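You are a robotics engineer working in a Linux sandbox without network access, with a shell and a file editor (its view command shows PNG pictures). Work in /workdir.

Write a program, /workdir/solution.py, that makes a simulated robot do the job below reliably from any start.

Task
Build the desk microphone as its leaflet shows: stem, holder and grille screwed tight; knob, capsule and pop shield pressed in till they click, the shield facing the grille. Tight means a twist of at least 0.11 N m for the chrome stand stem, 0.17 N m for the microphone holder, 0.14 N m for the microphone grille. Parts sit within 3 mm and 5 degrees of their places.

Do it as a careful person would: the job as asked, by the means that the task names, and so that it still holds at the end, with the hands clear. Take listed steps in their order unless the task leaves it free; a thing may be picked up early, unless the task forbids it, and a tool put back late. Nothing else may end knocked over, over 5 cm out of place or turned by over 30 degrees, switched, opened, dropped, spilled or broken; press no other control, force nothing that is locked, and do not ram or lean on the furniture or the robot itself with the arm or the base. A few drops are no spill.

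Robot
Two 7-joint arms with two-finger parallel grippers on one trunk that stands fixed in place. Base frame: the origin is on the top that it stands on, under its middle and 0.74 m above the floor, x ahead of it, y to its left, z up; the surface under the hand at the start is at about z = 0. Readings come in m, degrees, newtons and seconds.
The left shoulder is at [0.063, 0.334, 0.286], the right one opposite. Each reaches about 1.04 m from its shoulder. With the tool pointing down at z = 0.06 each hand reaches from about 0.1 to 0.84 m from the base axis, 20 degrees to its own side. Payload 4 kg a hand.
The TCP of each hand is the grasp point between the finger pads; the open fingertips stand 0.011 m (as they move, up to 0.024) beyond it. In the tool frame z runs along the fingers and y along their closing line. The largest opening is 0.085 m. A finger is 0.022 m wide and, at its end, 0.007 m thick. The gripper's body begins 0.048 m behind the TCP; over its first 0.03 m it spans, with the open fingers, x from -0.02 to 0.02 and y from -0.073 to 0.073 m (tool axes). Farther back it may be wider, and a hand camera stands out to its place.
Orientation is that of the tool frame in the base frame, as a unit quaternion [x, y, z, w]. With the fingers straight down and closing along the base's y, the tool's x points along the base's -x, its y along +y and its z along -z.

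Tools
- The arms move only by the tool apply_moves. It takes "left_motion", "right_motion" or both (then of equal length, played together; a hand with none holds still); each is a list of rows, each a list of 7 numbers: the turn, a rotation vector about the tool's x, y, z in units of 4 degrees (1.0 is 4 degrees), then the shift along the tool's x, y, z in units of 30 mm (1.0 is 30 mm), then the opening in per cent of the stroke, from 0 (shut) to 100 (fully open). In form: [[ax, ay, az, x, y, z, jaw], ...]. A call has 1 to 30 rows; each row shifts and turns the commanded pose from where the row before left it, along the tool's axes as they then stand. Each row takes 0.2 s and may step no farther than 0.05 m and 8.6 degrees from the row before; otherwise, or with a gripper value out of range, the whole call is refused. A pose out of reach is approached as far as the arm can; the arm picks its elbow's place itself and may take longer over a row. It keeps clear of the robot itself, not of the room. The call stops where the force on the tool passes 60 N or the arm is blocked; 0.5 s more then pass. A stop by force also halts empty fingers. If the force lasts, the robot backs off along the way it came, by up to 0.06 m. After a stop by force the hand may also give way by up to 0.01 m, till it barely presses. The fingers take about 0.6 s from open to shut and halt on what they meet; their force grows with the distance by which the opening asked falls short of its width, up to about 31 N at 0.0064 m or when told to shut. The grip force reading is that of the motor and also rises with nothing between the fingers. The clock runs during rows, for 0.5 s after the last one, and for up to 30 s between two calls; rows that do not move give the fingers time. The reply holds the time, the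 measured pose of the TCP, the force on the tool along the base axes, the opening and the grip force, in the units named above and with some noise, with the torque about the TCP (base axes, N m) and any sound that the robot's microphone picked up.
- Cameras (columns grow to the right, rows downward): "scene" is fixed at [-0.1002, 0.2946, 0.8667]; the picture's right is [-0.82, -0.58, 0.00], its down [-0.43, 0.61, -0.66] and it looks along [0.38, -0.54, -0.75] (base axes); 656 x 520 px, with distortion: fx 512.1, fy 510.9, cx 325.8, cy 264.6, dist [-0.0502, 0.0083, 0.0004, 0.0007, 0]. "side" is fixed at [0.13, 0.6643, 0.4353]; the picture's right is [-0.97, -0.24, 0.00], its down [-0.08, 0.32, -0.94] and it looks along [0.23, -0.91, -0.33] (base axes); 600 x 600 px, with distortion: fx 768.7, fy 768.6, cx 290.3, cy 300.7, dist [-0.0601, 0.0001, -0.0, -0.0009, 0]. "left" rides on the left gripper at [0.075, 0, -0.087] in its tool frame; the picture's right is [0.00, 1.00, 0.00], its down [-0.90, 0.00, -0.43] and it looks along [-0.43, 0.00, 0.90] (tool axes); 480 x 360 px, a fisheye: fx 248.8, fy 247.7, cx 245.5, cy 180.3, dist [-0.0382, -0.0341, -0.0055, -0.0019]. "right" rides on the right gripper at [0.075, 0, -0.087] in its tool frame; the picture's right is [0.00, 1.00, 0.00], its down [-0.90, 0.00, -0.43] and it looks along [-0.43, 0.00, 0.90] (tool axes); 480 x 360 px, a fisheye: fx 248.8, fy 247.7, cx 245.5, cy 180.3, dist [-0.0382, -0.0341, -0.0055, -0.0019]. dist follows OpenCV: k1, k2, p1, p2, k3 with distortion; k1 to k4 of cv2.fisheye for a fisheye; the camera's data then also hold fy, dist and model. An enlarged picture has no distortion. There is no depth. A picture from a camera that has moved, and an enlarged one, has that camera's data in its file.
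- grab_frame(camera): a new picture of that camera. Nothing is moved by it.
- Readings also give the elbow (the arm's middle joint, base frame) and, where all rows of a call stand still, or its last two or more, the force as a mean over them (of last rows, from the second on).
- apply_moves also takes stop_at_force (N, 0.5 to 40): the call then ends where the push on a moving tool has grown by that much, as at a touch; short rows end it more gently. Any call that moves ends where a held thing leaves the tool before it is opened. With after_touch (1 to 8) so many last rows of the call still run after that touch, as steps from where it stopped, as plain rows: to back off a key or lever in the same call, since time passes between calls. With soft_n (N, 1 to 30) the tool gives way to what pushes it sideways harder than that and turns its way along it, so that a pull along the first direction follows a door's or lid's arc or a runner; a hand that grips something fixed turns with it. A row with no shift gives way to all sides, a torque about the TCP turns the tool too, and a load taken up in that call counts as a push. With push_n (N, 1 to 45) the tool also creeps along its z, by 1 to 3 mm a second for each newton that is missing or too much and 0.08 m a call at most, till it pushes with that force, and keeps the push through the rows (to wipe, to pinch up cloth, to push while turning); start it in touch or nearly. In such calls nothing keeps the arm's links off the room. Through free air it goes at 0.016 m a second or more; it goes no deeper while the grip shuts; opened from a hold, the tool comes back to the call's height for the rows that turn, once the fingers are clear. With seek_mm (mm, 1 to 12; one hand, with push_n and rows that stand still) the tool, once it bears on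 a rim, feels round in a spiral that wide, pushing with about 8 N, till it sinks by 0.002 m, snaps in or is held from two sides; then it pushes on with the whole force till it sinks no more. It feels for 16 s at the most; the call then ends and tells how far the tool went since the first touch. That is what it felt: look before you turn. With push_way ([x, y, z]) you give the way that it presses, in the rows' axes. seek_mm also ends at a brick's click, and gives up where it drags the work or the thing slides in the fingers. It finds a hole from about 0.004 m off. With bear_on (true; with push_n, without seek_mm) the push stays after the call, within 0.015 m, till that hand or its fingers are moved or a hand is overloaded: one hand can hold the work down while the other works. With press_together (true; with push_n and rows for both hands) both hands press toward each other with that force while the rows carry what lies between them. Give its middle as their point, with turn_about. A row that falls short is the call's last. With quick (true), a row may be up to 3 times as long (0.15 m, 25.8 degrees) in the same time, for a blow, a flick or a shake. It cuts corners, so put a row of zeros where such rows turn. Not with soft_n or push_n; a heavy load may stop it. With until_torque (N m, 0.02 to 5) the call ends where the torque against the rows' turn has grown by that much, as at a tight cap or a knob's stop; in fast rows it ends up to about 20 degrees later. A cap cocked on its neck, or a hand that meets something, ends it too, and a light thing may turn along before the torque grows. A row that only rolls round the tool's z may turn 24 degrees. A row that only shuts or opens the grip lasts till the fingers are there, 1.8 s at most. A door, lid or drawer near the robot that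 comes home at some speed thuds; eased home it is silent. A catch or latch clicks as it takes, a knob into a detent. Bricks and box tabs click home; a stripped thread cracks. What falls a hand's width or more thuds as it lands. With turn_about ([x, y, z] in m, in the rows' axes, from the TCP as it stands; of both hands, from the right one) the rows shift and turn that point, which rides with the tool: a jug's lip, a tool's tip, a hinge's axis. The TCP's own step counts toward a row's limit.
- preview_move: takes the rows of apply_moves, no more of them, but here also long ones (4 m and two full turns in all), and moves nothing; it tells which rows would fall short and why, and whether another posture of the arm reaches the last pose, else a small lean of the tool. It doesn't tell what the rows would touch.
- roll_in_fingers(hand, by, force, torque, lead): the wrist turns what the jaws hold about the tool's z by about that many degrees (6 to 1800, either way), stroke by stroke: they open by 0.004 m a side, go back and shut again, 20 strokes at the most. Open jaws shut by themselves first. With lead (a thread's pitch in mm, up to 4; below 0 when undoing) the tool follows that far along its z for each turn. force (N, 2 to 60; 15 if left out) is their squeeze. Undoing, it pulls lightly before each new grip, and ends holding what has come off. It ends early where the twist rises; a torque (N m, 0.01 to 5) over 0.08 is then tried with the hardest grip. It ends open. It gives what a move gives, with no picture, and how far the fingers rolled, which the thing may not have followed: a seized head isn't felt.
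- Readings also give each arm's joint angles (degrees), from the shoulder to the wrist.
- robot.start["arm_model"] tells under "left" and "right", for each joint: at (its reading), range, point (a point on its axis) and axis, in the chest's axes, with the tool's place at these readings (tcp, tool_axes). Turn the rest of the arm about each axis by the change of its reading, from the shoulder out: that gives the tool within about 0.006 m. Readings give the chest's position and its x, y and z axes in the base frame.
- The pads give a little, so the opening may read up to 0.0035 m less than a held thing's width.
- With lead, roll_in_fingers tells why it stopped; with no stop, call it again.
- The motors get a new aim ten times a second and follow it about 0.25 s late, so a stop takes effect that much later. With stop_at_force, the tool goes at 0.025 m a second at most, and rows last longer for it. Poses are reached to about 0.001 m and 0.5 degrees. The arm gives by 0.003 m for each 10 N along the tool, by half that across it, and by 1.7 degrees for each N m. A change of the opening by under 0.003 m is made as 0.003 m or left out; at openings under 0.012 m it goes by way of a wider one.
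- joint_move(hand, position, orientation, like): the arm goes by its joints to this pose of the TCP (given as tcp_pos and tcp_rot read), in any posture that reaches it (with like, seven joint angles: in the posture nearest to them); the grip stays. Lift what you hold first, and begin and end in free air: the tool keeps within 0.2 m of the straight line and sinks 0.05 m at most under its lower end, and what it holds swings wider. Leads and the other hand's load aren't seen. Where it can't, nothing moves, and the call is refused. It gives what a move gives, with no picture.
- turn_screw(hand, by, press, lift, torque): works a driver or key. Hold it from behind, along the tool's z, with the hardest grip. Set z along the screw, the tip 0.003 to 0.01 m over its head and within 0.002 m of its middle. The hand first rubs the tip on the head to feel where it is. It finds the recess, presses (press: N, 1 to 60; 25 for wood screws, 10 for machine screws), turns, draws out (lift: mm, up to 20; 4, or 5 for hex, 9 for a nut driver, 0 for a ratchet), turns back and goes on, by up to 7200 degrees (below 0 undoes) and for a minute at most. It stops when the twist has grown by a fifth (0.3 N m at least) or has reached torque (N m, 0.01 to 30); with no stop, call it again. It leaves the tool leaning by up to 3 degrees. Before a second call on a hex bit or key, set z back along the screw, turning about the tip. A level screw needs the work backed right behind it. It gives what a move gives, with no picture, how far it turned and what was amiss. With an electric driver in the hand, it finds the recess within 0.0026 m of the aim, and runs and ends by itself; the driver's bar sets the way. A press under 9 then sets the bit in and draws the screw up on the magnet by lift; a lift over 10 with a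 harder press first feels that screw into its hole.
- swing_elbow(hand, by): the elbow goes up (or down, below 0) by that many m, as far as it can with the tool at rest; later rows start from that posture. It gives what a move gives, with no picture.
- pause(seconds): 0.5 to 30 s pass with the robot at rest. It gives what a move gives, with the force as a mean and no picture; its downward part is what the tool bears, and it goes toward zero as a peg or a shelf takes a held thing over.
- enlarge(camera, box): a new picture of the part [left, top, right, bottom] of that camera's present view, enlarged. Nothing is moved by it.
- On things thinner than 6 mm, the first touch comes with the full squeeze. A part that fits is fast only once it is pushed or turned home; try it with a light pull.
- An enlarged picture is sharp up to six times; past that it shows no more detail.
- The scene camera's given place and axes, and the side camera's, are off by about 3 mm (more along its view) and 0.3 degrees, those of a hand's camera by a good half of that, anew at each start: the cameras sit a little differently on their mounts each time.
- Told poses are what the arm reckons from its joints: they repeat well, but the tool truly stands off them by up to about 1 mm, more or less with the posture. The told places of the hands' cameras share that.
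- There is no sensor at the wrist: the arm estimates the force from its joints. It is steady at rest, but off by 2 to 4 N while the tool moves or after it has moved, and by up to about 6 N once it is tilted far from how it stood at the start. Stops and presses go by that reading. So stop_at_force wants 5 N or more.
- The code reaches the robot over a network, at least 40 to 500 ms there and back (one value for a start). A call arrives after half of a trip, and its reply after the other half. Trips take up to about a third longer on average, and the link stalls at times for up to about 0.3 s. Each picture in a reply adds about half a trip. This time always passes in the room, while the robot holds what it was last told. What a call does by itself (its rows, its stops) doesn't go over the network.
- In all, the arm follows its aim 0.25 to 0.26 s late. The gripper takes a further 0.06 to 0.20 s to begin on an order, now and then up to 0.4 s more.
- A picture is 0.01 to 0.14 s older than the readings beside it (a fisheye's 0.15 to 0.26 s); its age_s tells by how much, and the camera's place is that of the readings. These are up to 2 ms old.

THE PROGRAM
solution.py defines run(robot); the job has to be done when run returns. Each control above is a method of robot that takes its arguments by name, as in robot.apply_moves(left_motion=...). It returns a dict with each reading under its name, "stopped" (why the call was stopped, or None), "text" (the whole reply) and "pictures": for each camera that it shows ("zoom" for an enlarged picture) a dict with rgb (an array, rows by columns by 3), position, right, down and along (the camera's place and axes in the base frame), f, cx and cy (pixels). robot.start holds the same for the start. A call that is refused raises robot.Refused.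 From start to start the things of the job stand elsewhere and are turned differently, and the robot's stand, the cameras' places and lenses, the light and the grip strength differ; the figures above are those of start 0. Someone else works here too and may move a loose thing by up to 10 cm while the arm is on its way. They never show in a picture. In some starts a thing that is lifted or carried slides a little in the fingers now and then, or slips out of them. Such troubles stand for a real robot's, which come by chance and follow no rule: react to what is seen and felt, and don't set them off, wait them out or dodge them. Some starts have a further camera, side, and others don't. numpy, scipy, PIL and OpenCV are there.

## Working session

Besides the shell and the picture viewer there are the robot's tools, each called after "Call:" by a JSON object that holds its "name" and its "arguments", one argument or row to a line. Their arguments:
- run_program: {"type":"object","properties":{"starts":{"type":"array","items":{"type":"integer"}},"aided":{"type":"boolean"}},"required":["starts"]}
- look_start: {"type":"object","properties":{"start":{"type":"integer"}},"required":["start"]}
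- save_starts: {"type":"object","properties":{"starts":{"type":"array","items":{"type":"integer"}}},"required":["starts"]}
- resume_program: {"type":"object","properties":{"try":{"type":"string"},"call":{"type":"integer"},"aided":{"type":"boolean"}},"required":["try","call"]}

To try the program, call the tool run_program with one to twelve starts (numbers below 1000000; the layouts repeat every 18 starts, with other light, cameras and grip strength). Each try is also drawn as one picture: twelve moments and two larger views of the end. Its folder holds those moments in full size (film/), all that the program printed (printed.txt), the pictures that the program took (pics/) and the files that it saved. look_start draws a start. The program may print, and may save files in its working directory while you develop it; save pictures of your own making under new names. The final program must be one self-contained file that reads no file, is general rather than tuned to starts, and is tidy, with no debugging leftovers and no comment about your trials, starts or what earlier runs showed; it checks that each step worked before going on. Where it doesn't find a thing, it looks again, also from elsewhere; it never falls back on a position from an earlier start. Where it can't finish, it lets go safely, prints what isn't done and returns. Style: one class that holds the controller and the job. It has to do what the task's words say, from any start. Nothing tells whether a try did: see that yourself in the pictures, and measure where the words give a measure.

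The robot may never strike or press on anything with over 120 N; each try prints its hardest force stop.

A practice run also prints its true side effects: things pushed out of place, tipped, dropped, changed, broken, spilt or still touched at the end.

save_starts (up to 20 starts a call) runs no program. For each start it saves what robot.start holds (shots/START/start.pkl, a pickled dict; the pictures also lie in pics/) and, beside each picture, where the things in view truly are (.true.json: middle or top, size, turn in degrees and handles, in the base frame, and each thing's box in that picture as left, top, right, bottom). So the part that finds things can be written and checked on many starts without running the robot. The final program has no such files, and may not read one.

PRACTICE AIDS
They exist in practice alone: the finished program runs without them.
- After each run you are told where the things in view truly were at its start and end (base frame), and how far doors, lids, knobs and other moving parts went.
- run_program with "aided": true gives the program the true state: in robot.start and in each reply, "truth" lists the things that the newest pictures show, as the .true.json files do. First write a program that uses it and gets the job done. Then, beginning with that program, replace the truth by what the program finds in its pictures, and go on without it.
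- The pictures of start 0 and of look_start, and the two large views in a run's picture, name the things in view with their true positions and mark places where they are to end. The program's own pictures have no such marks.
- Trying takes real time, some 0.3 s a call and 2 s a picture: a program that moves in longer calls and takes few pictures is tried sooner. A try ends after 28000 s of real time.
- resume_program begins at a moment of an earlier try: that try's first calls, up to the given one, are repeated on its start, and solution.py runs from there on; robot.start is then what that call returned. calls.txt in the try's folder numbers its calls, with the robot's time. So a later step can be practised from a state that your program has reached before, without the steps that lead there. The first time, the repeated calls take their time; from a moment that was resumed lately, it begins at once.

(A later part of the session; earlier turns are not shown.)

View /tmp/m0.png

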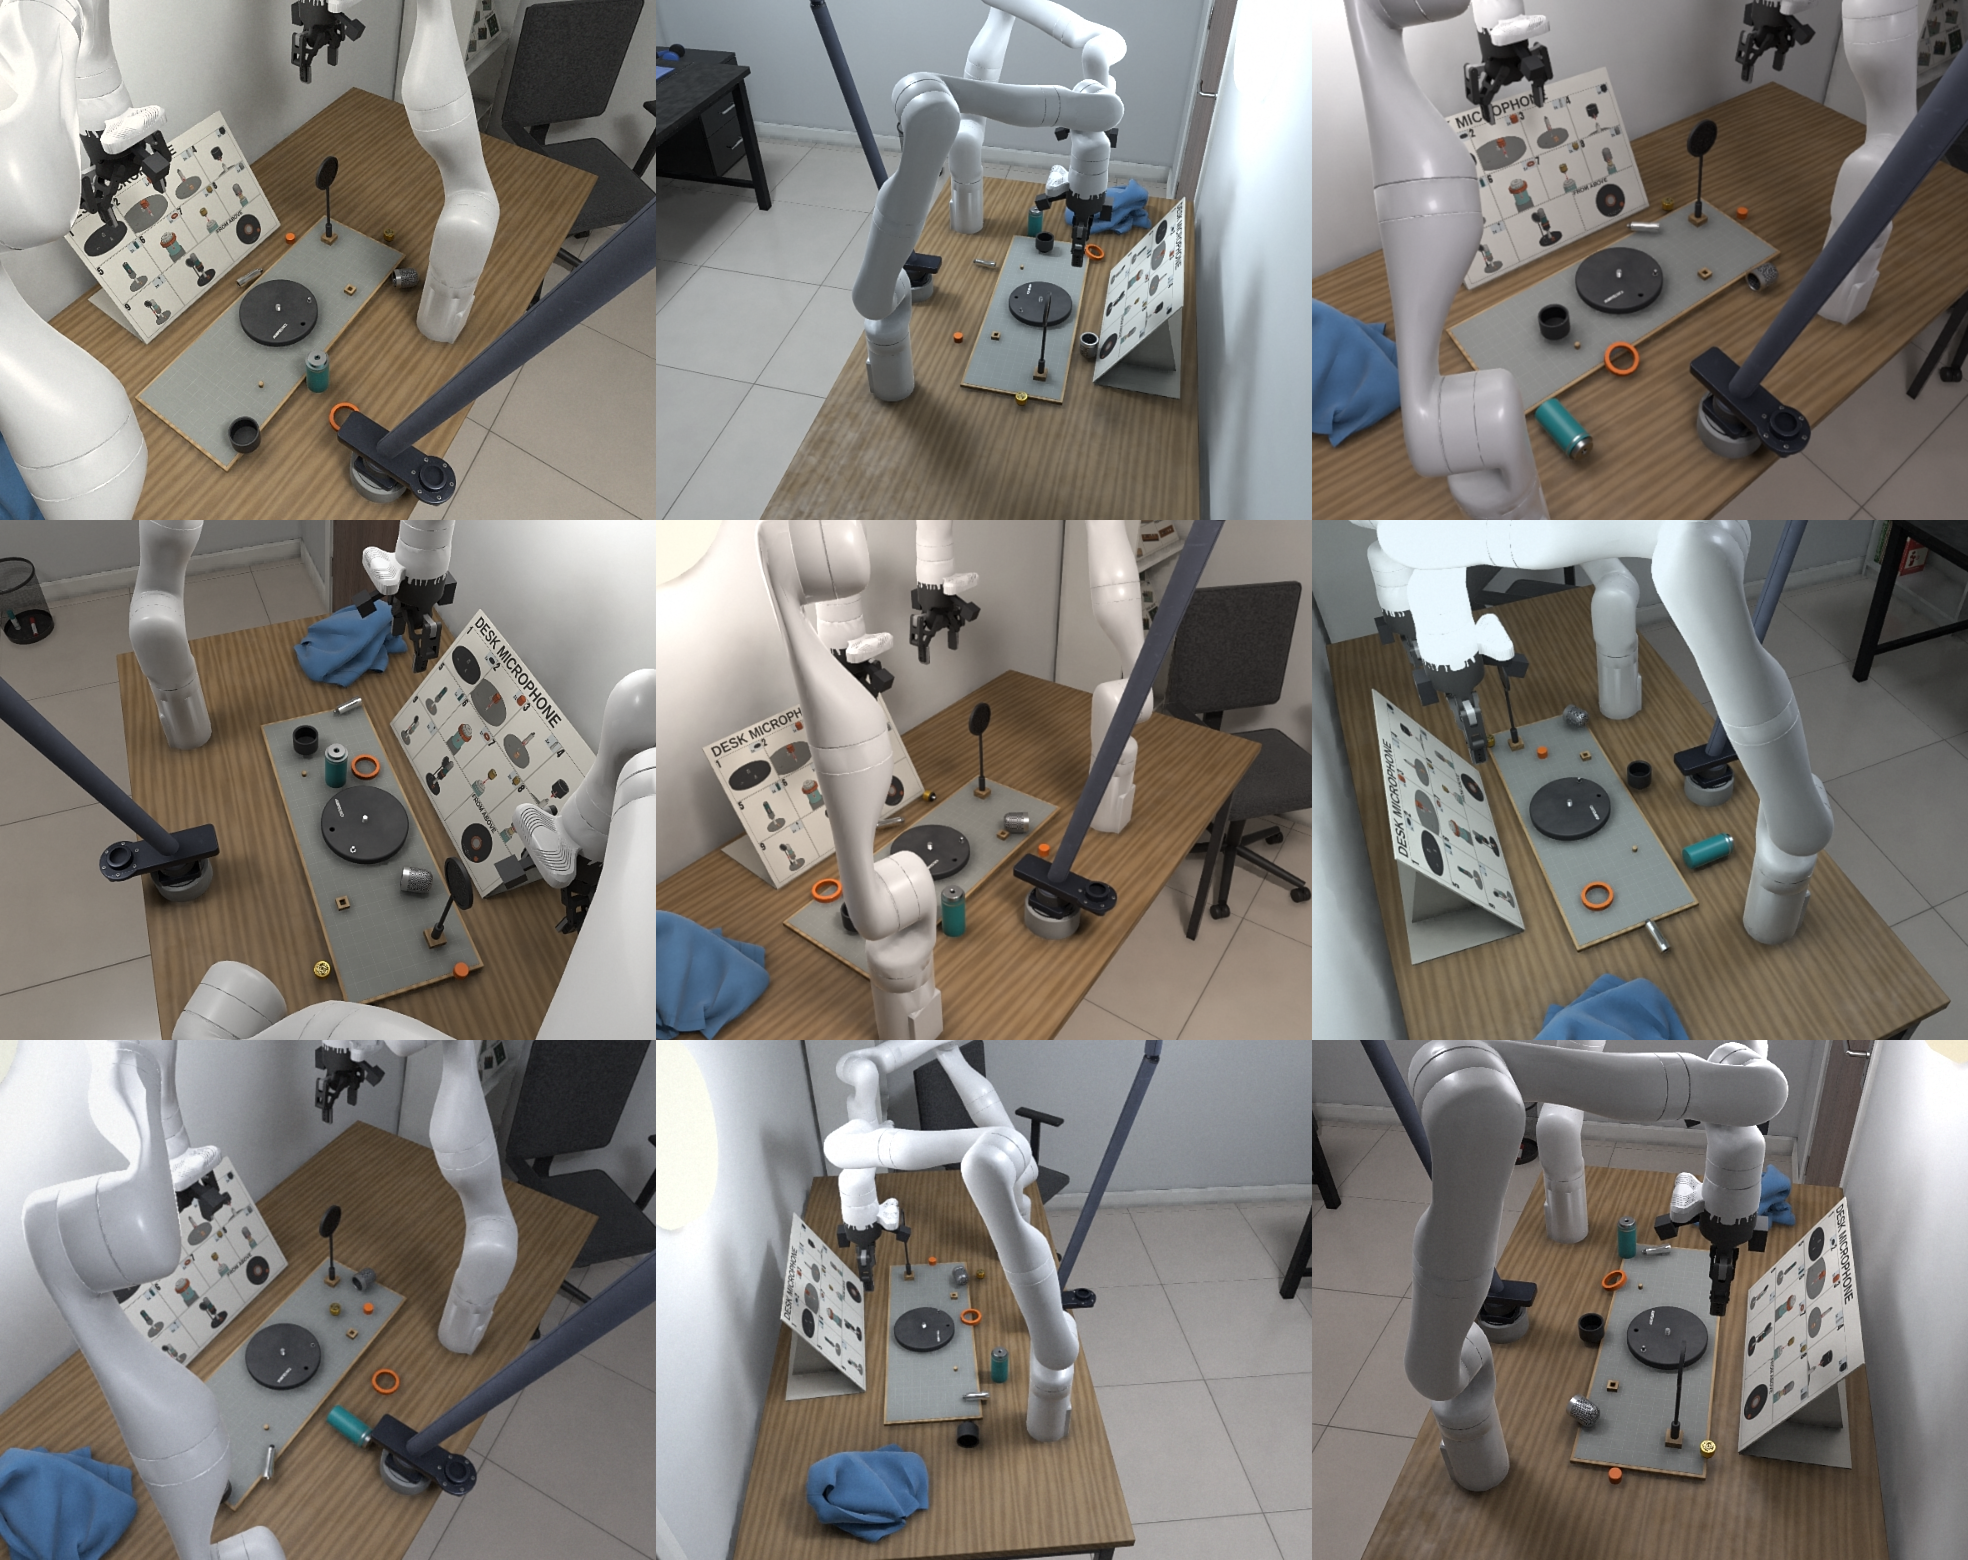

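View /tmp/m1.png

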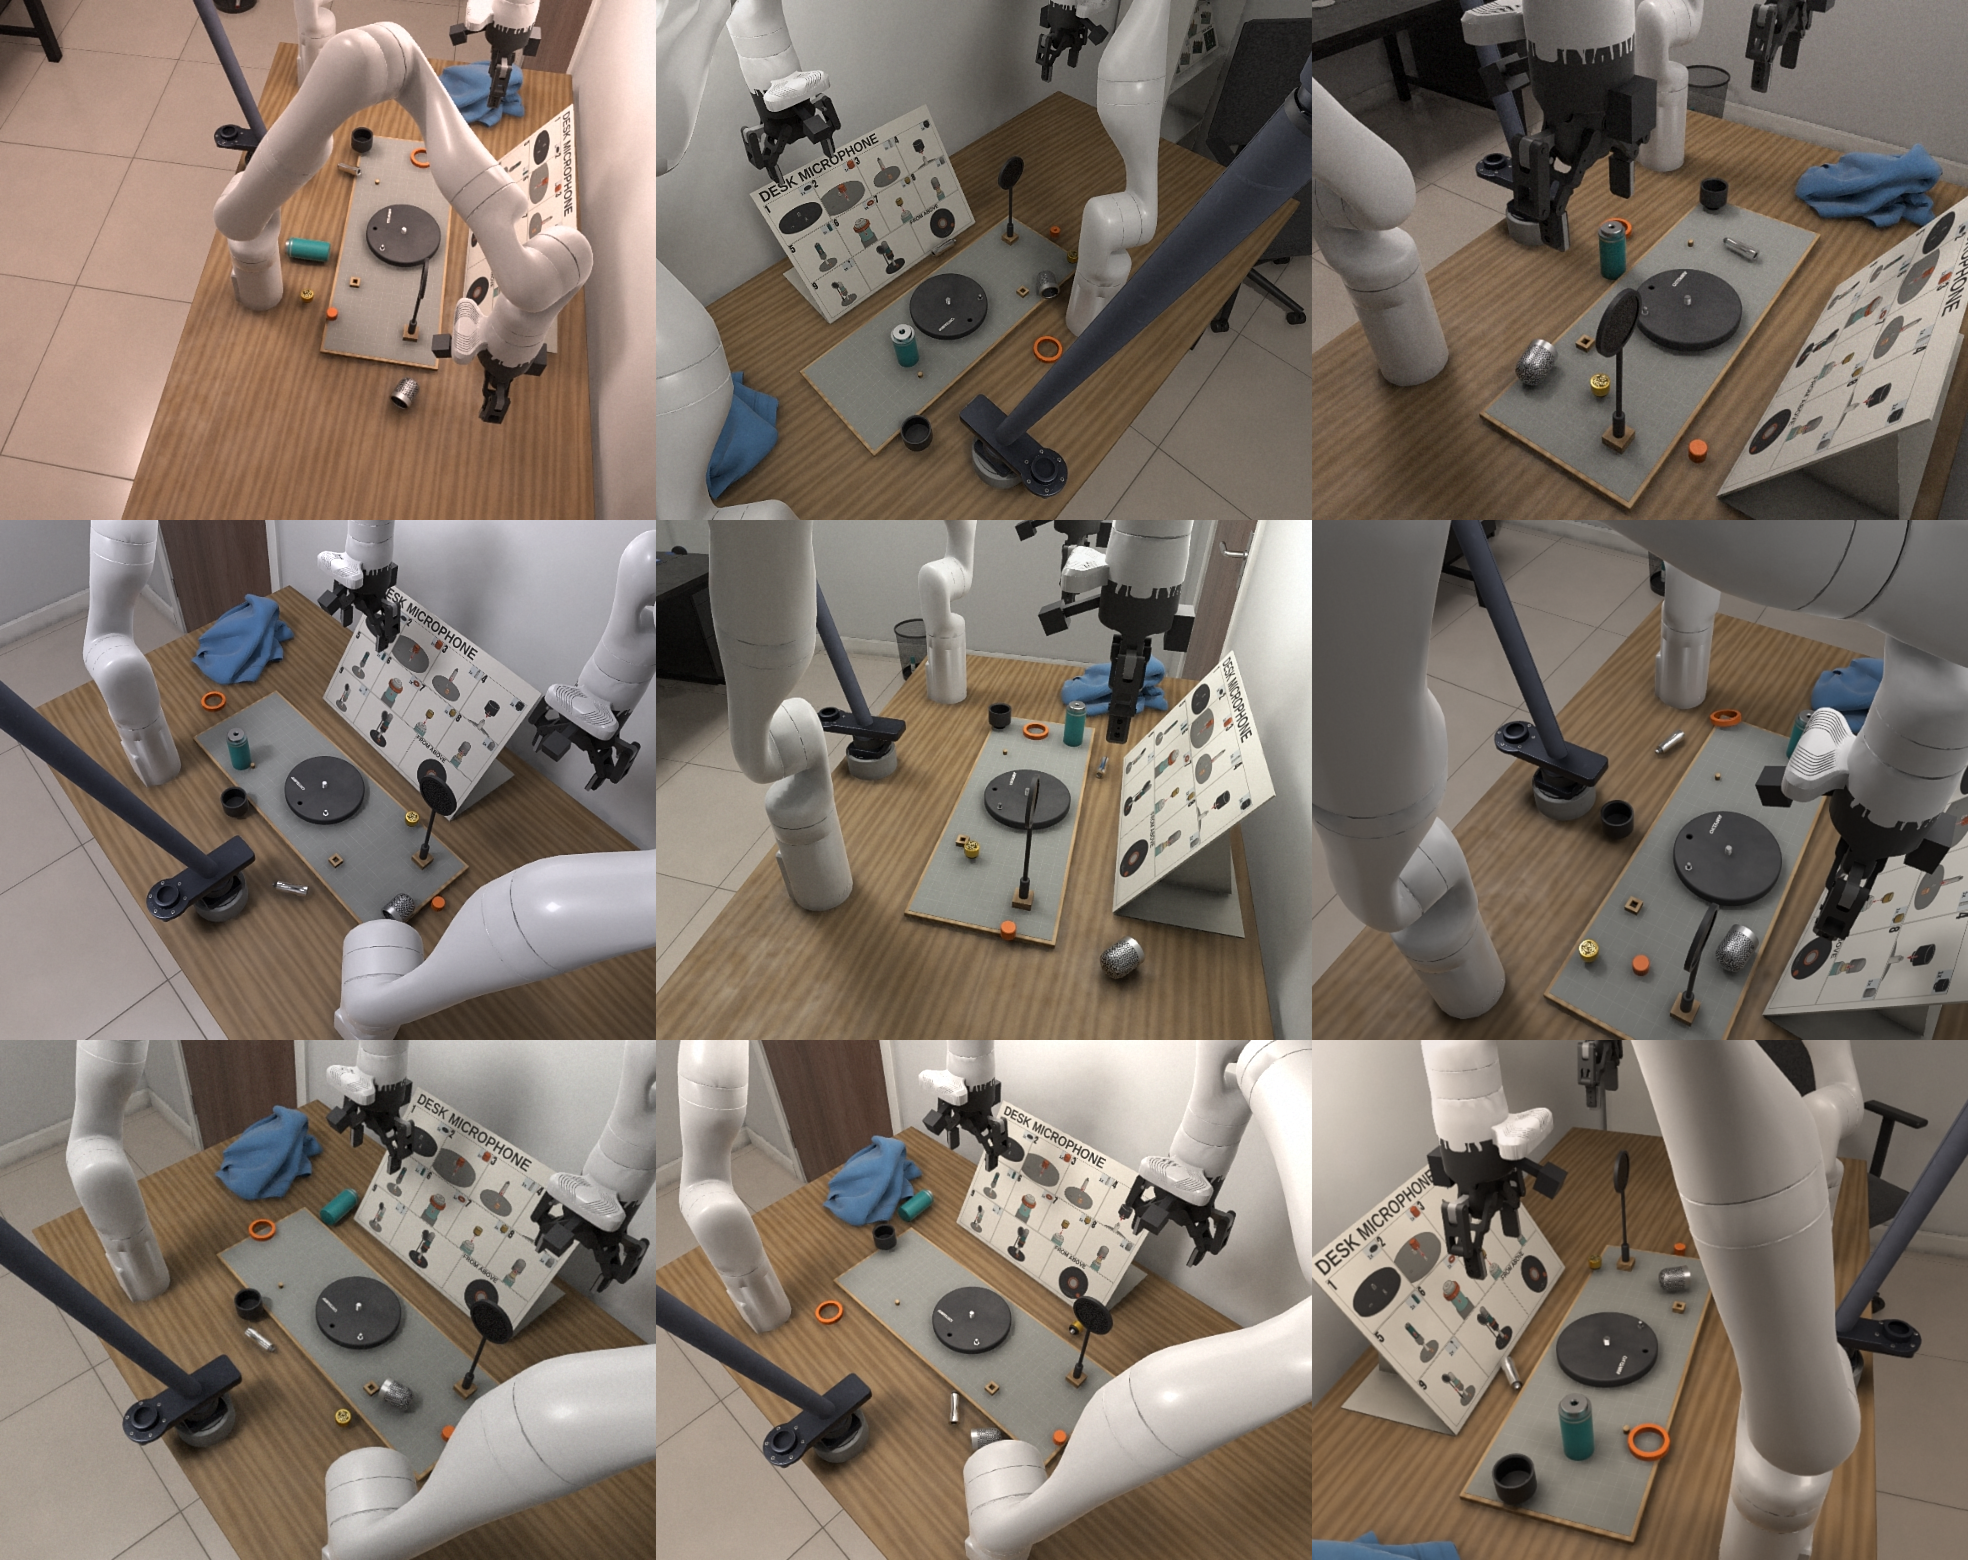

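```bash
cd /workdir; cat > dump.py <<'E'
import json,pickle,glob
A={}
for s in range(18):
    d=pickle.load(open(f'shots/{s}/start.pkl','rb'))
    print('== start',s, list(d['pictures'].keys()), d['left_tcp_pos'], d['right_tcp_pos'], d['chest position'], d['chest axes'][0], d['arm_model']['left']['point'][0], d['arm_model']['right']['point'][0])
    for f in glob.glob(f'shots/{s}/pics/*.true.json'):
        for t in json.load(open(f))['things']: A.setdefault(t['name'],{})[s]=t
for n in sorted(A):
    print(n)
    for s,t in sorted(A[n].items()):
        print('  ',s,*[f'{v}' for k,v in t.items() if k not in('name','box')])
E
python3 dump.py
```

```text
== start 0 ['scene', 'right', 'left', 'side'] [0.4597, -0.0026, 0.364] [0.4773, -0.4931, 0.3598] [0.0002, 0.0001, 0.2858] [1.0, 0.0, 0.0] [0.06, 0.33, -0.1283] [0.06, -0.33, -0.1283]
== start 1 ['scene', 'right', 'left', 'side'] [0.4144, 0.2007, 0.2992] [0.4276, -0.1675, 0.3301] [-0.0, 0.0001, 0.2858] [1.0, 0.0, 0.0] [0.06, 0.33, -0.1283] [0.06, -0.33, -0.1283]
== start 2 ['scene', 'right', 'left', 'side'] [0.5432, 0.0031, 0.2974] [0.4329, -0.4946, 0.2589] [0.0001, 0.0002, 0.2859] [1.0, 0.0004, 0.0] [0.06, 0.33, -0.1283] [0.06, -0.33, -0.1283]
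== start 3 ['scene', 'right', 'left', 'side'] [0.4394, 0.1365, 0.3008] [0.4586, -0.2917, 0.2632] [0.0, 0.0, 0.2856] [1.0, 0.0004, 0.0] [0.06, 0.33, -0.1283] [0.06, -0.33, -0.1283]
== start 4 ['scene', 'right', 'left', 'side'] [0.3648, 0.0902, 0.3343] [0.4115, -0.2036, 0.3518] [-0.0001, 0.0, 0.2858] [1.0, 0.0004, 0.0] [0.06, 0.33, -0.1283] [0.06, -0.33, -0.1283]
== start 5 ['scene', 'right', 'left', 'side'] [0.4544, 0.071, 0.3642] [0.4803, -0.2559, 0.2732] [-0.0, 0.0001, 0.2858] [1.0, 0.0004, 0.0] [0.06, 0.33, -0.1283] [0.06, -0.33, -0.1283]
== start 6 ['scene', 'right', 'left', 'side'] [0.4597, 0.0089, 0.3638] [0.4843, -0.4619, 0.3433] [0.0, 0.0001, 0.2857] [1.0, 0.0004, 0.0] [0.06, 0.33, -0.1283] [0.06, -0.33, -0.1283]
== start 7 ['scene', 'right', 'left', 'side'] [0.437, 0.1423, 0.3312] [0.4577, -0.2931, 0.2977] [0.0001, 0.0, 0.2859] [1.0, 0.0004, 0.0] [0.06, 0.33, -0.1283] [0.06, -0.33, -0.1283]
== start 8 ['scene', 'right', 'left', 'side'] [0.4261, 0.1732, 0.3087] [0.4222, -0.1816, 0.3304] [-0.0001, -0.0001, 0.2857] [1.0, 0.0004, 0.0] [0.06, 0.33, -0.1283] [0.06, -0.33, -0.1283]
== start 9 ['scene', 'right', 'left', 'side'] [0.4573, -0.043, 0.3638] [0.4849, -0.5896, 0.2672] [-0.0001, -0.0, 0.2857] [1.0, 0.0, 0.0] [0.06, 0.33, -0.1283] [0.06, -0.33, -0.1283]
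== start 10 ['scene', 'right', 'left', 'side'] [0.4597, -0.0231, 0.3644] [0.4039, -0.6212, 0.3185] [-0.0002, -0.0, 0.2857] [1.0, 0.0004, 0.0] [0.06, 0.33, -0.1283] [0.06, -0.33, -0.1283]
== start 11 ['scene', 'right', 'left', 'side'] [0.3659, 0.0888, 0.3424] [0.3579, -0.288, 0.3439] [-0.0001, 0.0, 0.2857] [1.0, 0.0004, 0.0] [0.06, 0.33, -0.1283] [0.06, -0.33, -0.1283]
== start 12 ['scene', 'right', 'left', 'side'] [0.4415, 0.1277, 0.2842] [0.4625, -0.2857, 0.2946] [0.0002, 0.0, 0.2858] [1.0, 0.0004, 0.0] [0.06, 0.33, -0.1283] [0.06, -0.33, -0.1283]
== start 13 ['scene', 'right', 'left', 'side'] [0.3682, 0.0774, 0.362] [0.4679, -0.2767, 0.357] [-0.0, -0.0, 0.2859] [1.0, 0.0004, 0.0] [0.06, 0.33, -0.1283] [0.06, -0.33, -0.1283]
== start 14 ['scene', 'right', 'left', 'side'] [0.4092, 0.2092, 0.283] [0.4305, -0.1617, 0.2831] [0.0001, 0.0, 0.2856] [1.0, 0.0004, 0.0] [0.06, 0.33, -0.1283] [0.06, -0.33, -0.1283]
== start 15 ['scene', 'right', 'left', 'side'] [0.4477, 0.1062, 0.2672] [0.4783, -0.2583, 0.2905] [-0.0002, 0.0, 0.2858] [1.0, 0.0004, 0.0] [0.06, 0.33, -0.1283] [0.06, -0.33, -0.1283]
== start 16 ['scene', 'right', 'left', 'side'] [0.4474, 0.1051, 0.312] [0.474, -0.2659, 0.331] [0.0001, 0.0, 0.2857] [1.0, 0.0004, 0.0] [0.06, 0.33, -0.1283] [0.06, -0.33, -0.1283]
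== start 17 ['scene', 'right', 'left', 'side'] [0.4226, 0.1811, 0.2773] [0.4142, -0.2004, 0.3345] [-0.0, 0.0002, 0.2857] [1.0, 0.0004, 0.0] [0.06, 0.33, -0.1283] [0.06, -0.33, -0.1283]
blue shorts
   1 [0.476, 0.478, 0.034] [[0.337, 0.526, 0.003], [0.415, 0.36, 0.01], [0.597, 0.44, 0.001], [0.441, 0.594, 0.009]] 0.118 [[0.485, 0.527, 0.001], [0.366, 0.52, 0.001], [0.354, 0.412, 0.004], [0.503, 0.386, 0.003]] 0.18 [0.398, 0.458, 0.001]
   3 [0.476, 0.478, 0.034] [[0.337, 0.527, 0.003], [0.415, 0.36, 0.01], [0.597, 0.44, 0.001], [0.441, 0.594, 0.009]] 0.118 [[0.485, 0.527, 0.001], [0.366, 0.52, 0.001], [0.354, 0.413, 0.004], [0.503, 0.387, 0.003]] 0.18 [0.398, 0.458, 0.001]
   7 [0.476, 0.478, 0.034] [[0.337, 0.527, 0.003], [0.415, 0.36, 0.01], [0.597, 0.44, 0.001], [0.441, 0.594, 0.009]] 0.118 [[0.485, 0.527, 0.001], [0.366, 0.52, 0.001], [0.354, 0.413, 0.004], [0.503, 0.387, 0.003]] 0.18 [0.398, 0.458, 0.001]
   8 [0.476, 0.478, 0.034] [[0.337, 0.527, 0.003], [0.415, 0.36, 0.01], [0.597, 0.44, 0.001], [0.441, 0.594, 0.009]] 0.118 [[0.485, 0.527, 0.001], [0.366, 0.52, 0.001], [0.354, 0.413, 0.004], [0.503, 0.387, 0.003]] 0.18 [0.398, 0.458, 0.001]
   14 [0.426, 0.478, 0.034] [[0.287, 0.527, 0.003], [0.365, 0.36, 0.01], [0.547, 0.44, 0.001], [0.391, 0.594, 0.009]] 0.118 [[0.435, 0.527, 0.001], [0.316, 0.52, 0.001], [0.304, 0.413, 0.004], [0.453, 0.387, 0.003]] 0.18 [0.348, 0.458, 0.001]
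   15 [0.476, 0.478, 0.034] [[0.337, 0.527, 0.003], [0.415, 0.36, 0.01], [0.597, 0.44, 0.001], [0.441, 0.594, 0.009]] 0.118 [[0.485, 0.527, 0.001], [0.366, 0.52, 0.001], [0.354, 0.413, 0.004], [0.503, 0.387, 0.003]] 0.18 [0.398, 0.458, 0.001]
   17 [0.476, 0.528, 0.034] [[0.337, 0.577, 0.003], [0.415, 0.41, 0.01], [0.597, 0.49, 0.001], [0.441, 0.644, 0.009]] 0.118 [[0.485, 0.577, 0.001], [0.366, 0.57, 0.001], [0.354, 0.463, 0.004], [0.503, 0.437, 0.003]] 0.18 [0.398, 0.508, 0.001]
chrome stand stem
   0 [0.451, -0.193, 0.01] [0.021, 0.021, 0.064] -101.0 91 [-0.001, 0.021]
   1 [0.155, 0.146, 0.01] [0.021, 0.021, 0.064] 172.0 91 [-0.001, 0.021]
   2 [0.424, -0.179, 0.022] [0.021, 0.021, 0.064] -43.0 90 [0.008, 0.036]
   3 [0.394, 0.289, 0.022] [0.021, 0.021, 0.064] -75.0 90 [0.008, 0.036]
   4 [0.428, -0.035, 0.01] [0.021, 0.021, 0.064] 147.0 90 [-0.004, 0.024]
   5 [0.253, 0.279, 0.013] [0.021, 0.021, 0.064] 21.0 83 [-0.004, 0.031]
   6 [0.21, 0.145, 0.021] [0.021, 0.021, 0.064] 31.0 90 [0.008, 0.034]
   7 [0.217, 0.242, 0.021] [0.021, 0.021, 0.064] -90.0 90 [0.008, 0.034]
   8 [0.277, 0.267, 0.022] [0.021, 0.021, 0.064] -69.0 90 [0.008, 0.036]
   9 [0.189, 0.026, 0.016] [0.021, 0.021, 0.064] 151.0 108 [-0.004, 0.036]
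   10 [0.421, -0.264, 0.01] [0.021, 0.021, 0.064] 171.0 91 [-0.004, 0.023]
   11 [0.337, 0.124, 0.022] [0.021, 0.021, 0.064] 81.0 90 [0.008, 0.036]
   12 [0.104, -0.072, 0.01] [0.021, 0.021, 0.064] -143.0 90 [-0.004, 0.024]
   13 [0.463, 0.107, 0.01] [0.021, 0.021, 0.064] -8.0 90 [-0.004, 0.024]
   14 [0.1, 0.185, 0.01] [0.021, 0.021, 0.064] -16.0 90 [-0.004, 0.024]
   15 [0.159, 0.066, 0.01] [0.021, 0.021, 0.064] -78.0 91 [-0.001, 0.021]
   16 [0.177, -0.109, 0.01] [0.021, 0.021, 0.064] 45.0 91 [-0.001, 0.021]
   17 [0.46, 0.135, 0.01] [0.021, 0.021, 0.064] 40.0 90 [-0.004, 0.024]
gold capsule
   0 [0.267, -0.474, 0.014] [0.025, 0.024, 0.027] 172.0 0 [0.0, 0.027]
   1 [0.347, -0.315, 0.014] [0.025, 0.024, 0.027] 82.0 0 [0.0, 0.027]
   2 [0.452, -0.27, 0.014] [0.025, 0.024, 0.027] 104.0 0 [0.0, 0.027]
   3 [0.185, -0.234, 0.014] [0.025, 0.024, 0.027] -145.0 0 [0.0, 0.027]
   4 [0.416, -0.16, 0.012] [0.025, 0.024, 0.027] -87.0 90 [-0.004, 0.029]
   5 [0.378, -0.306, 0.026] [0.025, 0.024, 0.027] 96.0 0 [0.012, 0.039]
   6 [0.314, -0.211, 0.026] [0.025, 0.024, 0.027] -19.0 0 [0.012, 0.039]
   7 [0.168, -0.227, 0.014] [0.025, 0.024, 0.027] -157.0 0 [0.0, 0.027]
   8 [0.433, -0.256, 0.026] [0.025, 0.024, 0.027] -152.0 0 [0.012, 0.039]
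   9 [0.159, -0.334, 0.014] [0.025, 0.024, 0.027] -46.0 0 [0.0, 0.027]
   10 [0.178, -0.428, 0.026] [0.025, 0.024, 0.027] 53.0 0 [0.012, 0.039]
   11 [0.317, -0.241, 0.026] [0.025, 0.024, 0.027] -90.0 0 [0.012, 0.039]
   12 [0.365, -0.115, 0.026] [0.025, 0.024, 0.027] -79.0 0 [0.012, 0.039]
   13 [0.274, -0.213, 0.026] [0.025, 0.024, 0.027] 127.0 0 [0.012, 0.039]
   14 [0.183, -0.228, 0.026] [0.025, 0.024, 0.027] 65.0 0 [0.012, 0.039]
   15 [0.177, -0.148, 0.014] [0.025, 0.024, 0.027] -116.0 0 [0.0, 0.027]
   16 [0.467, -0.162, 0.012] [0.025, 0.024, 0.027] -89.0 90 [-0.004, 0.028]
   17 [0.427, -0.159, 0.026] [0.025, 0.024, 0.027] -166.0 0 [0.012, 0.039]
microphone base
   0 [0.335, -0.15, 0.028] [0.16, 0.16, 0.032] -90.0 0 [0.012, 0.044]
   1 [0.335, 0.0, 0.028] [0.16, 0.16, 0.032] -90.0 0 [0.012, 0.044]
   2 [0.335, -0.05, 0.028] [0.16, 0.16, 0.032] -90.0 0 [0.012, 0.044]
   3 [0.335, 0.0, 0.028] [0.16, 0.16, 0.032] -90.0 0 [0.012, 0.044]
   4 [0.285, 0.0, 0.028] [0.16, 0.16, 0.032] -90.0 0 [0.012, 0.044]
   5 [0.285, -0.05, 0.028] [0.16, 0.16, 0.032] -90.0 0 [0.012, 0.044]
   6 [0.335, -0.05, 0.028] [0.16, 0.16, 0.032] -90.0 0 [0.012, 0.044]
   7 [0.335, 0.0, 0.028] [0.16, 0.16, 0.032] -90.0 0 [0.012, 0.044]
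   8 [0.335, 0.0, 0.028] [0.16, 0.16, 0.032] -90.0 0 [0.012, 0.044]
   9 [0.335, -0.15, 0.028] [0.16, 0.16, 0.032] -90.0 0 [0.012, 0.044]
   10 [0.285, -0.15, 0.028] [0.16, 0.16, 0.032] -90.0 0 [0.012, 0.044]
   11 [0.335, -0.05, 0.028] [0.16, 0.16, 0.032] -90.0 0 [0.012, 0.044]
   12 [0.285, 0.05, 0.028] [0.16, 0.16, 0.032] -90.0 0 [0.012, 0.044]
   13 [0.335, -0.05, 0.028] [0.16, 0.16, 0.032] -90.0 0 [0.012, 0.044]
   14 [0.285, 0.0, 0.028] [0.16, 0.16, 0.032] -90.0 0 [0.012, 0.044]
   15 [0.335, 0.0, 0.028] [0.16, 0.16, 0.032] -90.0 0 [0.012, 0.044]
   16 [0.335, 0.0, 0.028] [0.16, 0.16, 0.032] -90.0 0 [0.012, 0.044]
   17 [0.335, 0.05, 0.028] [0.16, 0.16, 0.032] -90.0 0 [0.012, 0.044]
microphone board
   0 [0.32, -0.15, 0.013] [0.6, 0.23, 0.026] -90.0 0 [0.0, 0.026]
   1 [0.32, 0.0, 0.013] [0.6, 0.23, 0.026] -90.0 0 [0.0, 0.026]
   2 [0.32, -0.05, 0.013] [0.6, 0.23, 0.026] -90.0 0 [0.0, 0.026]
   3 [0.32, 0.0, 0.013] [0.6, 0.23, 0.026] -90.0 0 [0.0, 0.026]
   4 [0.27, 0.0, 0.013] [0.6, 0.23, 0.026] -90.0 0 [0.0, 0.026]
   5 [0.27, -0.05, 0.013] [0.6, 0.23, 0.026] -90.0 0 [0.0, 0.026]
   6 [0.32, -0.05, 0.013] [0.6, 0.23, 0.026] -90.0 0 [0.0, 0.026]
   7 [0.32, 0.0, 0.013] [0.6, 0.23, 0.026] -90.0 0 [0.0, 0.026]
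   8 [0.32, 0.0, 0.013] [0.6, 0.23, 0.026] -90.0 0 [0.0, 0.026]
   9 [0.32, -0.15, 0.013] [0.6, 0.23, 0.026] -90.0 0 [0.0, 0.026]
   10 [0.27, -0.15, 0.013] [0.6, 0.23, 0.026] -90.0 0 [0.0, 0.026]
   11 [0.32, -0.05, 0.013] [0.6, 0.23, 0.026] -90.0 0 [0.0, 0.026]
   12 [0.27, 0.05, 0.013] [0.6, 0.23, 0.026] -90.0 0 [0.0, 0.026]
   13 [0.32, -0.05, 0.013] [0.6, 0.23, 0.026] -90.0 0 [0.0, 0.026]
   14 [0.27, 0.0, 0.013] [0.6, 0.23, 0.026] -90.0 0 [0.0, 0.026]
   15 [0.32, 0.0, 0.013] [0.6, 0.23, 0.026] -90.0 0 [0.0, 0.026]
   16 [0.32, 0.0, 0.013] [0.6, 0.23, 0.026] -90.0 0 [0.0, 0.026]
   17 [0.32, 0.05, 0.013] [0.6, 0.23, 0.026] -90.0 0 [0.0, 0.026]
microphone grille
   0 [0.169, -0.381, 0.02] [0.042, 0.042, 0.052] 134.0 90 [-0.009, 0.05]
   1 [0.47, -0.129, 0.026] [0.042, 0.042, 0.052] 7.0 180 [0.0, 0.052]
   2 [0.176, -0.263, 0.021] [0.042, 0.042, 0.052] -94.0 90 [0.0, 0.042]
   3 [0.381, -0.137, 0.033] [0.042, 0.042, 0.052] 63.0 90 [0.005, 0.061]
   4 [0.193, -0.17, 0.033] [0.042, 0.042, 0.052] 126.0 90 [0.006, 0.061]
   5 [0.175, -0.298, 0.033] [0.042, 0.042, 0.052] -151.0 90 [0.005, 0.061]
   6 [0.309, -0.325, 0.033] [0.042, 0.042, 0.052] 166.0 90 [0.006, 0.061]
   7 [0.226, -0.2, 0.033] [0.042, 0.042, 0.052] -169.0 90 [0.008, 0.058]
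   8 [0.215, -0.212, 0.032] [0.042, 0.042, 0.052] -122.0 90 [0.007, 0.058]
   9 [0.379, -0.51, 0.021] [0.042, 0.042, 0.052] 156.0 90 [-0.002, 0.045]
   10 [0.171, -0.329, 0.033] [0.042, 0.042, 0.052] 58.0 89 [0.007, 0.059]
   11 [0.227, -0.262, 0.033] [0.042, 0.042, 0.052] -167.0 90 [0.005, 0.061]
   12 [0.22, -0.232, 0.033] [0.042, 0.042, 0.052] -87.0 90 [0.008, 0.059]
   13 [0.524, -0.357, 0.021] [0.042, 0.042, 0.052] 140.0 90 [-0.003, 0.045]
   14 [0.352, -0.14, 0.033] [0.042, 0.042, 0.052] 171.0 90 [0.01, 0.056]
   15 [0.269, -0.177, 0.033] [0.042, 0.042, 0.052] -162.0 90 [0.008, 0.058]
   16 [0.168, -0.198, 0.021] [0.042, 0.042, 0.052] -42.0 90 [0.0, 0.042]
   17 [0.274, -0.142, 0.033] [0.042, 0.042, 0.052] 119.0 90 [0.008, 0.058]
microphone holder
   0 [0.211, 0.092, 0.035] [0.051, 0.051, 0.046] -107.0 0 [0.012, 0.058]
   1 [0.305, 0.244, 0.035] [0.051, 0.051, 0.046] 28.0 0 [0.012, 0.058]
   2 [0.308, 0.106, 0.035] [0.051, 0.051, 0.046] 174.0 0 [0.012, 0.058]
   3 [0.281, 0.207, 0.035] [0.051, 0.051, 0.046] -46.0 0 [0.012, 0.058]
   4 [0.266, 0.227, 0.035] [0.051, 0.051, 0.046] 45.0 0 [0.012, 0.058]
   5 [0.124, -0.073, 0.023] [0.051, 0.051, 0.046] -84.0 0 [0.0, 0.046]
   6 [0.25, 0.242, 0.035] [0.051, 0.051, 0.046] -126.0 0 [0.012, 0.058]
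   7 [0.243, 0.353, 0.025] [0.051, 0.051, 0.046] -4.0 90 [-0.005, 0.056]
   8 [0.184, -0.005, 0.023] [0.051, 0.051, 0.046] -75.0 2 [-0.001, 0.047]
   9 [0.209, 0.099, 0.035] [0.051, 0.051, 0.046] 12.0 0 [0.012, 0.058]
   10 [0.126, 0.076, 0.023] [0.051, 0.051, 0.046] -115.0 0 [0.0, 0.046]
   11 [0.236, 0.221, 0.035] [0.051, 0.051, 0.046] 71.0 0 [0.012, 0.058]
   12 [0.127, 0.135, 0.023] [0.051, 0.051, 0.046] -58.0 0 [0.0, 0.046]
   13 [0.223, 0.201, 0.035] [0.051, 0.051, 0.046] -109.0 0 [0.012, 0.058]
   14 [0.11, -0.02, 0.023] [0.051, 0.051, 0.046] 15.0 0 [0.0, 0.046]
   15 [0.182, 0.136, 0.023] [0.051, 0.051, 0.046] 53.0 2 [-0.001, 0.047]
   16 [0.353, 0.293, 0.035] [0.051, 0.051, 0.046] -52.0 0 [0.012, 0.058]
   17 [0.364, 0.325, 0.035] [0.051, 0.051, 0.046] 170.0 0 [0.012, 0.058]
microphone leaflet
   0 [0.602, -0.155, 0.133] [0.42, 0.193, 0.265] -91.0 0 [0.0, 0.265]
   1 [0.59, -0.011, 0.133] [0.42, 0.193, 0.265] -91.0 0 [0.0, 0.265]
   2 [0.59, -0.041, 0.133] [0.42, 0.193, 0.265] -92.0 0 [0.0, 0.265]
   3 [0.574, 0.022, 0.133] [0.42, 0.193, 0.265] -88.0 0 [0.0, 0.265]
   4 [0.552, 0.029, 0.133] [0.42, 0.193, 0.265] -93.0 0 [0.0, 0.265]
   5 [0.532, -0.044, 0.133] [0.42, 0.193, 0.265] -94.0 0 [0.0, 0.265]
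   6 [0.594, -0.062, 0.133] [0.42, 0.193, 0.265] -89.0 0 [0.0, 0.265]
   7 [0.592, -0.012, 0.133] [0.42, 0.193, 0.265] -86.0 0 [0.0, 0.265]
   8 [0.584, -0.029, 0.133] [0.42, 0.193, 0.265] -91.0 0 [0.0, 0.265]
   9 [0.572, -0.16, 0.133] [0.42, 0.193, 0.265] -91.0 0 [0.0, 0.265]
   10 [0.53, -0.168, 0.133] [0.42, 0.193, 0.265] -91.0 0 [0.0, 0.265]
   11 [0.6, -0.071, 0.133] [0.42, 0.193, 0.265] -90.0 0 [0.0, 0.265]
   12 [0.54, 0.049, 0.133] [0.42, 0.193, 0.265] -93.0 0 [0.0, 0.265]
   13 [0.603, -0.054, 0.133] [0.42, 0.193, 0.265] -89.0 0 [0.0, 0.265]
   14 [0.526, 0.01, 0.133] [0.42, 0.193, 0.265] -95.0 0 [0.0, 0.265]
   15 [0.597, -0.002, 0.133] [0.42, 0.193, 0.265] -89.0 0 [0.0, 0.265]
   16 [0.615, 0.025, 0.133] [0.42, 0.193, 0.265] -92.0 0 [0.0, 0.265]
   17 [0.585, 0.05, 0.133] [0.42, 0.193, 0.265] -90.0 0 [0.0, 0.265]
orange channel ring
   0 [0.1, -0.044, 0.006] [0.056, 0.056, 0.012] 101.0 0 [0.0, 0.012]
   1 [0.444, 0.261, 0.015] [0.056, 0.056, 0.012] 160.0 20 [-0.003, 0.033]
   2 [0.194, 0.054, 0.015] [0.056, 0.056, 0.012] 161.0 19 [-0.003, 0.032]
   3 [0.38, 0.125, 0.018] [0.056, 0.056, 0.012] -90.0 0 [0.012, 0.024]
   4 [0.373, 0.199, 0.018] [0.056, 0.056, 0.012] -88.0 0 [0.012, 0.024]
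   5 [0.315, 0.167, 0.018] [0.056, 0.056, 0.012] 68.0 0 [0.012, 0.024]
   6 [0.129, -0.132, 0.006] [0.056, 0.056, 0.012] -17.0 0 [0.0, 0.012]
   7 [0.209, -0.042, 0.018] [0.056, 0.056, 0.012] -101.0 0 [0.012, 0.024]
   8 [0.202, 0.155, 0.017] [0.056, 0.056, 0.012] 84.0 25 [-0.001, 0.036]
   9 [0.356, 0.087, 0.018] [0.056, 0.056, 0.012] 72.0 0 [0.012, 0.024]
   10 [0.076, -0.217, 0.006] [0.056, 0.056, 0.012] -175.0 0 [0.0, 0.012]
   11 [0.124, 0.069, 0.006] [0.056, 0.056, 0.012] 84.0 0 [0.0, 0.012]
   12 [0.253, 0.416, 0.006] [0.056, 0.056, 0.012] -159.0 0 [0.0, 0.012]
   13 [0.308, 0.19, 0.018] [0.056, 0.056, 0.012] -139.0 0 [0.012, 0.024]
   14 [0.167, 0.287, 0.016] [0.056, 0.056, 0.012] 170.0 23 [-0.004, 0.037]
   15 [0.316, 0.291, 0.018] [0.056, 0.056, 0.012] -10.0 0 [0.012, 0.024]
   16 [0.149, 0.235, 0.006] [0.056, 0.056, 0.012] 118.0 0 [0.0, 0.012]
   17 [0.225, 0.208, 0.018] [0.056, 0.056, 0.012] 39.0 0 [0.012, 0.024]
orange gain knob
   0 [0.453, -0.338, 0.009] [0.022, 0.022, 0.017] 48.0 0 [0.0, 0.017]
   1 [0.162, -0.154, 0.009] [0.022, 0.022, 0.017] 99.0 0 [0.0, 0.017]
   2 [0.339, -0.38, 0.009] [0.022, 0.022, 0.017] 147.0 0 [0.0, 0.017]
   3 [0.392, -0.298, 0.021] [0.022, 0.022, 0.017] -59.0 0 [0.012, 0.029]
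   4 [0.11, -0.152, 0.009] [0.022, 0.022, 0.017] 76.0 0 [0.0, 0.017]
   5 [0.282, -0.231, 0.021] [0.022, 0.022, 0.017] 155.0 0 [0.012, 0.029]
   6 [0.258, -0.262, 0.021] [0.022, 0.022, 0.017] 45.0 0 [0.012, 0.029]
   7 [0.306, -0.296, 0.021] [0.022, 0.022, 0.017] -39.0 0 [0.012, 0.029]
   8 [0.286, -0.316, 0.009] [0.022, 0.022, 0.017] 148.0 0 [0.0, 0.017]
   9 [0.216, -0.369, 0.021] [0.022, 0.022, 0.017] 129.0 0 [0.012, 0.029]
   10 [0.266, -0.48, 0.009] [0.022, 0.022, 0.017] 97.0 180 [0.0, 0.017]
   11 [0.461, -0.244, 0.009] [0.022, 0.022, 0.017] 94.0 0 [0.0, 0.017]
   12 [0.287, -0.263, 0.009] [0.022, 0.022, 0.017] -178.0 0 [0.0, 0.017]
   13 [0.366, -0.348, 0.021] [0.022, 0.022, 0.017] 24.0 0 [0.012, 0.029]
   14 [0.25, -0.21, 0.021] [0.022, 0.022, 0.017] 141.0 0 [0.012, 0.029]
   15 [0.293, -0.276, 0.021] [0.022, 0.022, 0.017] 93.0 0 [0.012, 0.029]
   16 [0.259, -0.287, 0.021] [0.022, 0.022, 0.017] 58.0 0 [0.012, 0.029]
   17 [0.291, -0.273, 0.009] [0.022, 0.022, 0.017] -97.0 0 [0.0, 0.017]
pop shield
   0 [0.377, -0.382, 0.129] [0.072, 0.015, 0.234] -90.0 2 [0.011, 0.247]
   1 [0.377, -0.232, 0.129] [0.072, 0.015, 0.234] -90.0 2 [0.011, 0.247]
   2 [0.377, -0.282, 0.129] [0.072, 0.015, 0.234] -90.0 2 [0.011, 0.247]
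   3 [0.377, -0.232, 0.129] [0.072, 0.015, 0.234] -90.0 2 [0.011, 0.247]
   4 [0.327, -0.232, 0.129] [0.072, 0.015, 0.234] -90.0 2 [0.011, 0.247]
   5 [0.327, -0.282, 0.129] [0.072, 0.015, 0.234] -90.0 2 [0.011, 0.247]
   6 [0.377, -0.282, 0.129] [0.072, 0.015, 0.234] -90.0 2 [0.011, 0.247]
   7 [0.377, -0.232, 0.129] [0.072, 0.015, 0.234] -90.0 2 [0.011, 0.247]
   8 [0.377, -0.232, 0.129] [0.072, 0.015, 0.234] -90.0 2 [0.011, 0.247]
   9 [0.377, -0.382, 0.129] [0.072, 0.015, 0.234] -90.0 2 [0.011, 0.247]
   10 [0.327, -0.382, 0.129] [0.072, 0.015, 0.234] -90.0 2 [0.011, 0.247]
   11 [0.377, -0.282, 0.129] [0.072, 0.015, 0.234] -90.0 2 [0.011, 0.247]
   12 [0.328, -0.179, 0.129] [0.072, 0.015, 0.234] -89.0 3 [0.01, 0.248]
   13 [0.377, -0.282, 0.129] [0.072, 0.015, 0.234] -90.0 2 [0.011, 0.247]
   14 [0.327, -0.232, 0.129] [0.072, 0.015, 0.234] -90.0 2 [0.011, 0.247]
   15 [0.377, -0.232, 0.129] [0.072, 0.015, 0.234] -90.0 2 [0.011, 0.247]
   16 [0.377, -0.232, 0.129] [0.072, 0.015, 0.234] -90.0 2 [0.011, 0.247]
   17 [0.377, -0.182, 0.129] [0.072, 0.015, 0.234] -90.0 2 [0.011, 0.247]
teal microphone body
   0 [0.182, -0.075, 0.047] [0.042, 0.042, 0.093] 81.0 0 [0.0, 0.093]
   1 [0.264, 0.325, 0.047] [0.042, 0.042, 0.093] -160.0 0 [0.0, 0.093]
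   2 [0.142, 0.199, 0.021] [0.042, 0.042, 0.093] -87.0 90 [-0.008, 0.05]
   3 [0.316, 0.116, 0.059] [0.042, 0.042, 0.093] -7.0 0 [0.012, 0.105]
   4 [0.13, 0.123, 0.047] [0.042, 0.042, 0.093] 155.0 0 [0.0, 0.093]
   5 [0.087, 0.159, 0.021] [0.042, 0.042, 0.093] 92.0 90 [-0.004, 0.046]
   6 [0.127, 0.0, 0.021] [0.042, 0.042, 0.093] -94.0 90 [-0.007, 0.049]
   7 [0.153, 0.168, 0.047] [0.042, 0.042, 0.093] 130.0 0 [0.0, 0.093]
   8 [0.213, 0.257, 0.059] [0.042, 0.042, 0.093] 24.0 0 [0.012, 0.105]
   9 [0.138, -0.221, 0.021] [0.042, 0.042, 0.093] 90.0 90 [-0.009, 0.05]
   10 [0.256, -0.014, 0.059] [0.042, 0.042, 0.093] -11.0 0 [0.012, 0.105]
   11 [0.183, -0.023, 0.047] [0.042, 0.042, 0.093] -134.0 0 [0.0, 0.093]
   12 [0.199, 0.219, 0.059] [0.042, 0.042, 0.093] 24.0 0 [0.012, 0.105]
   13 [0.392, 0.177, 0.059] [0.042, 0.042, 0.093] -56.0 0 [0.012, 0.105]
   14 [0.314, 0.261, 0.059] [0.042, 0.042, 0.093] 41.0 0 [0.012, 0.105]
   15 [0.49, 0.244, 0.021] [0.042, 0.042, 0.093] -77.0 90 [-0.007, 0.049]
   16 [0.488, 0.339, 0.021] [0.042, 0.042, 0.093] 96.0 90 [-0.007, 0.049]
   17 [0.313, 0.24, 0.059] [0.042, 0.042, 0.093] -175.0 0 [0.012, 0.105]
```

```bash
cd /workdir; cat > solution.py <<'E'
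import numpy as np
from PIL import Image
def run(robot):
    print(robot.start.keys())
    print([a for a in dir(robot)])
    print(robot.start.get('truth'))
    boxes=[[90,100,190,200],[140,80,290,230],[90,190,240,330],[180,140,330,290]]
    for i,b in enumerate([[85,90,345,330],[90,140,210,260],[170,100,290,220],[130,210,250,330],[200,170,320,290]]):
        r=robot.enlarge(camera='scene',box=b)
        print(r['text'], r.keys())
        for k,p in r['pictures'].items():
            print(k,{a:(v if a!='rgb' else v.shape) for a,v in p.items()})
            Image.fromarray(p['rgb']).save(f'z{i}.png')
E
```

```text
(no output)
```

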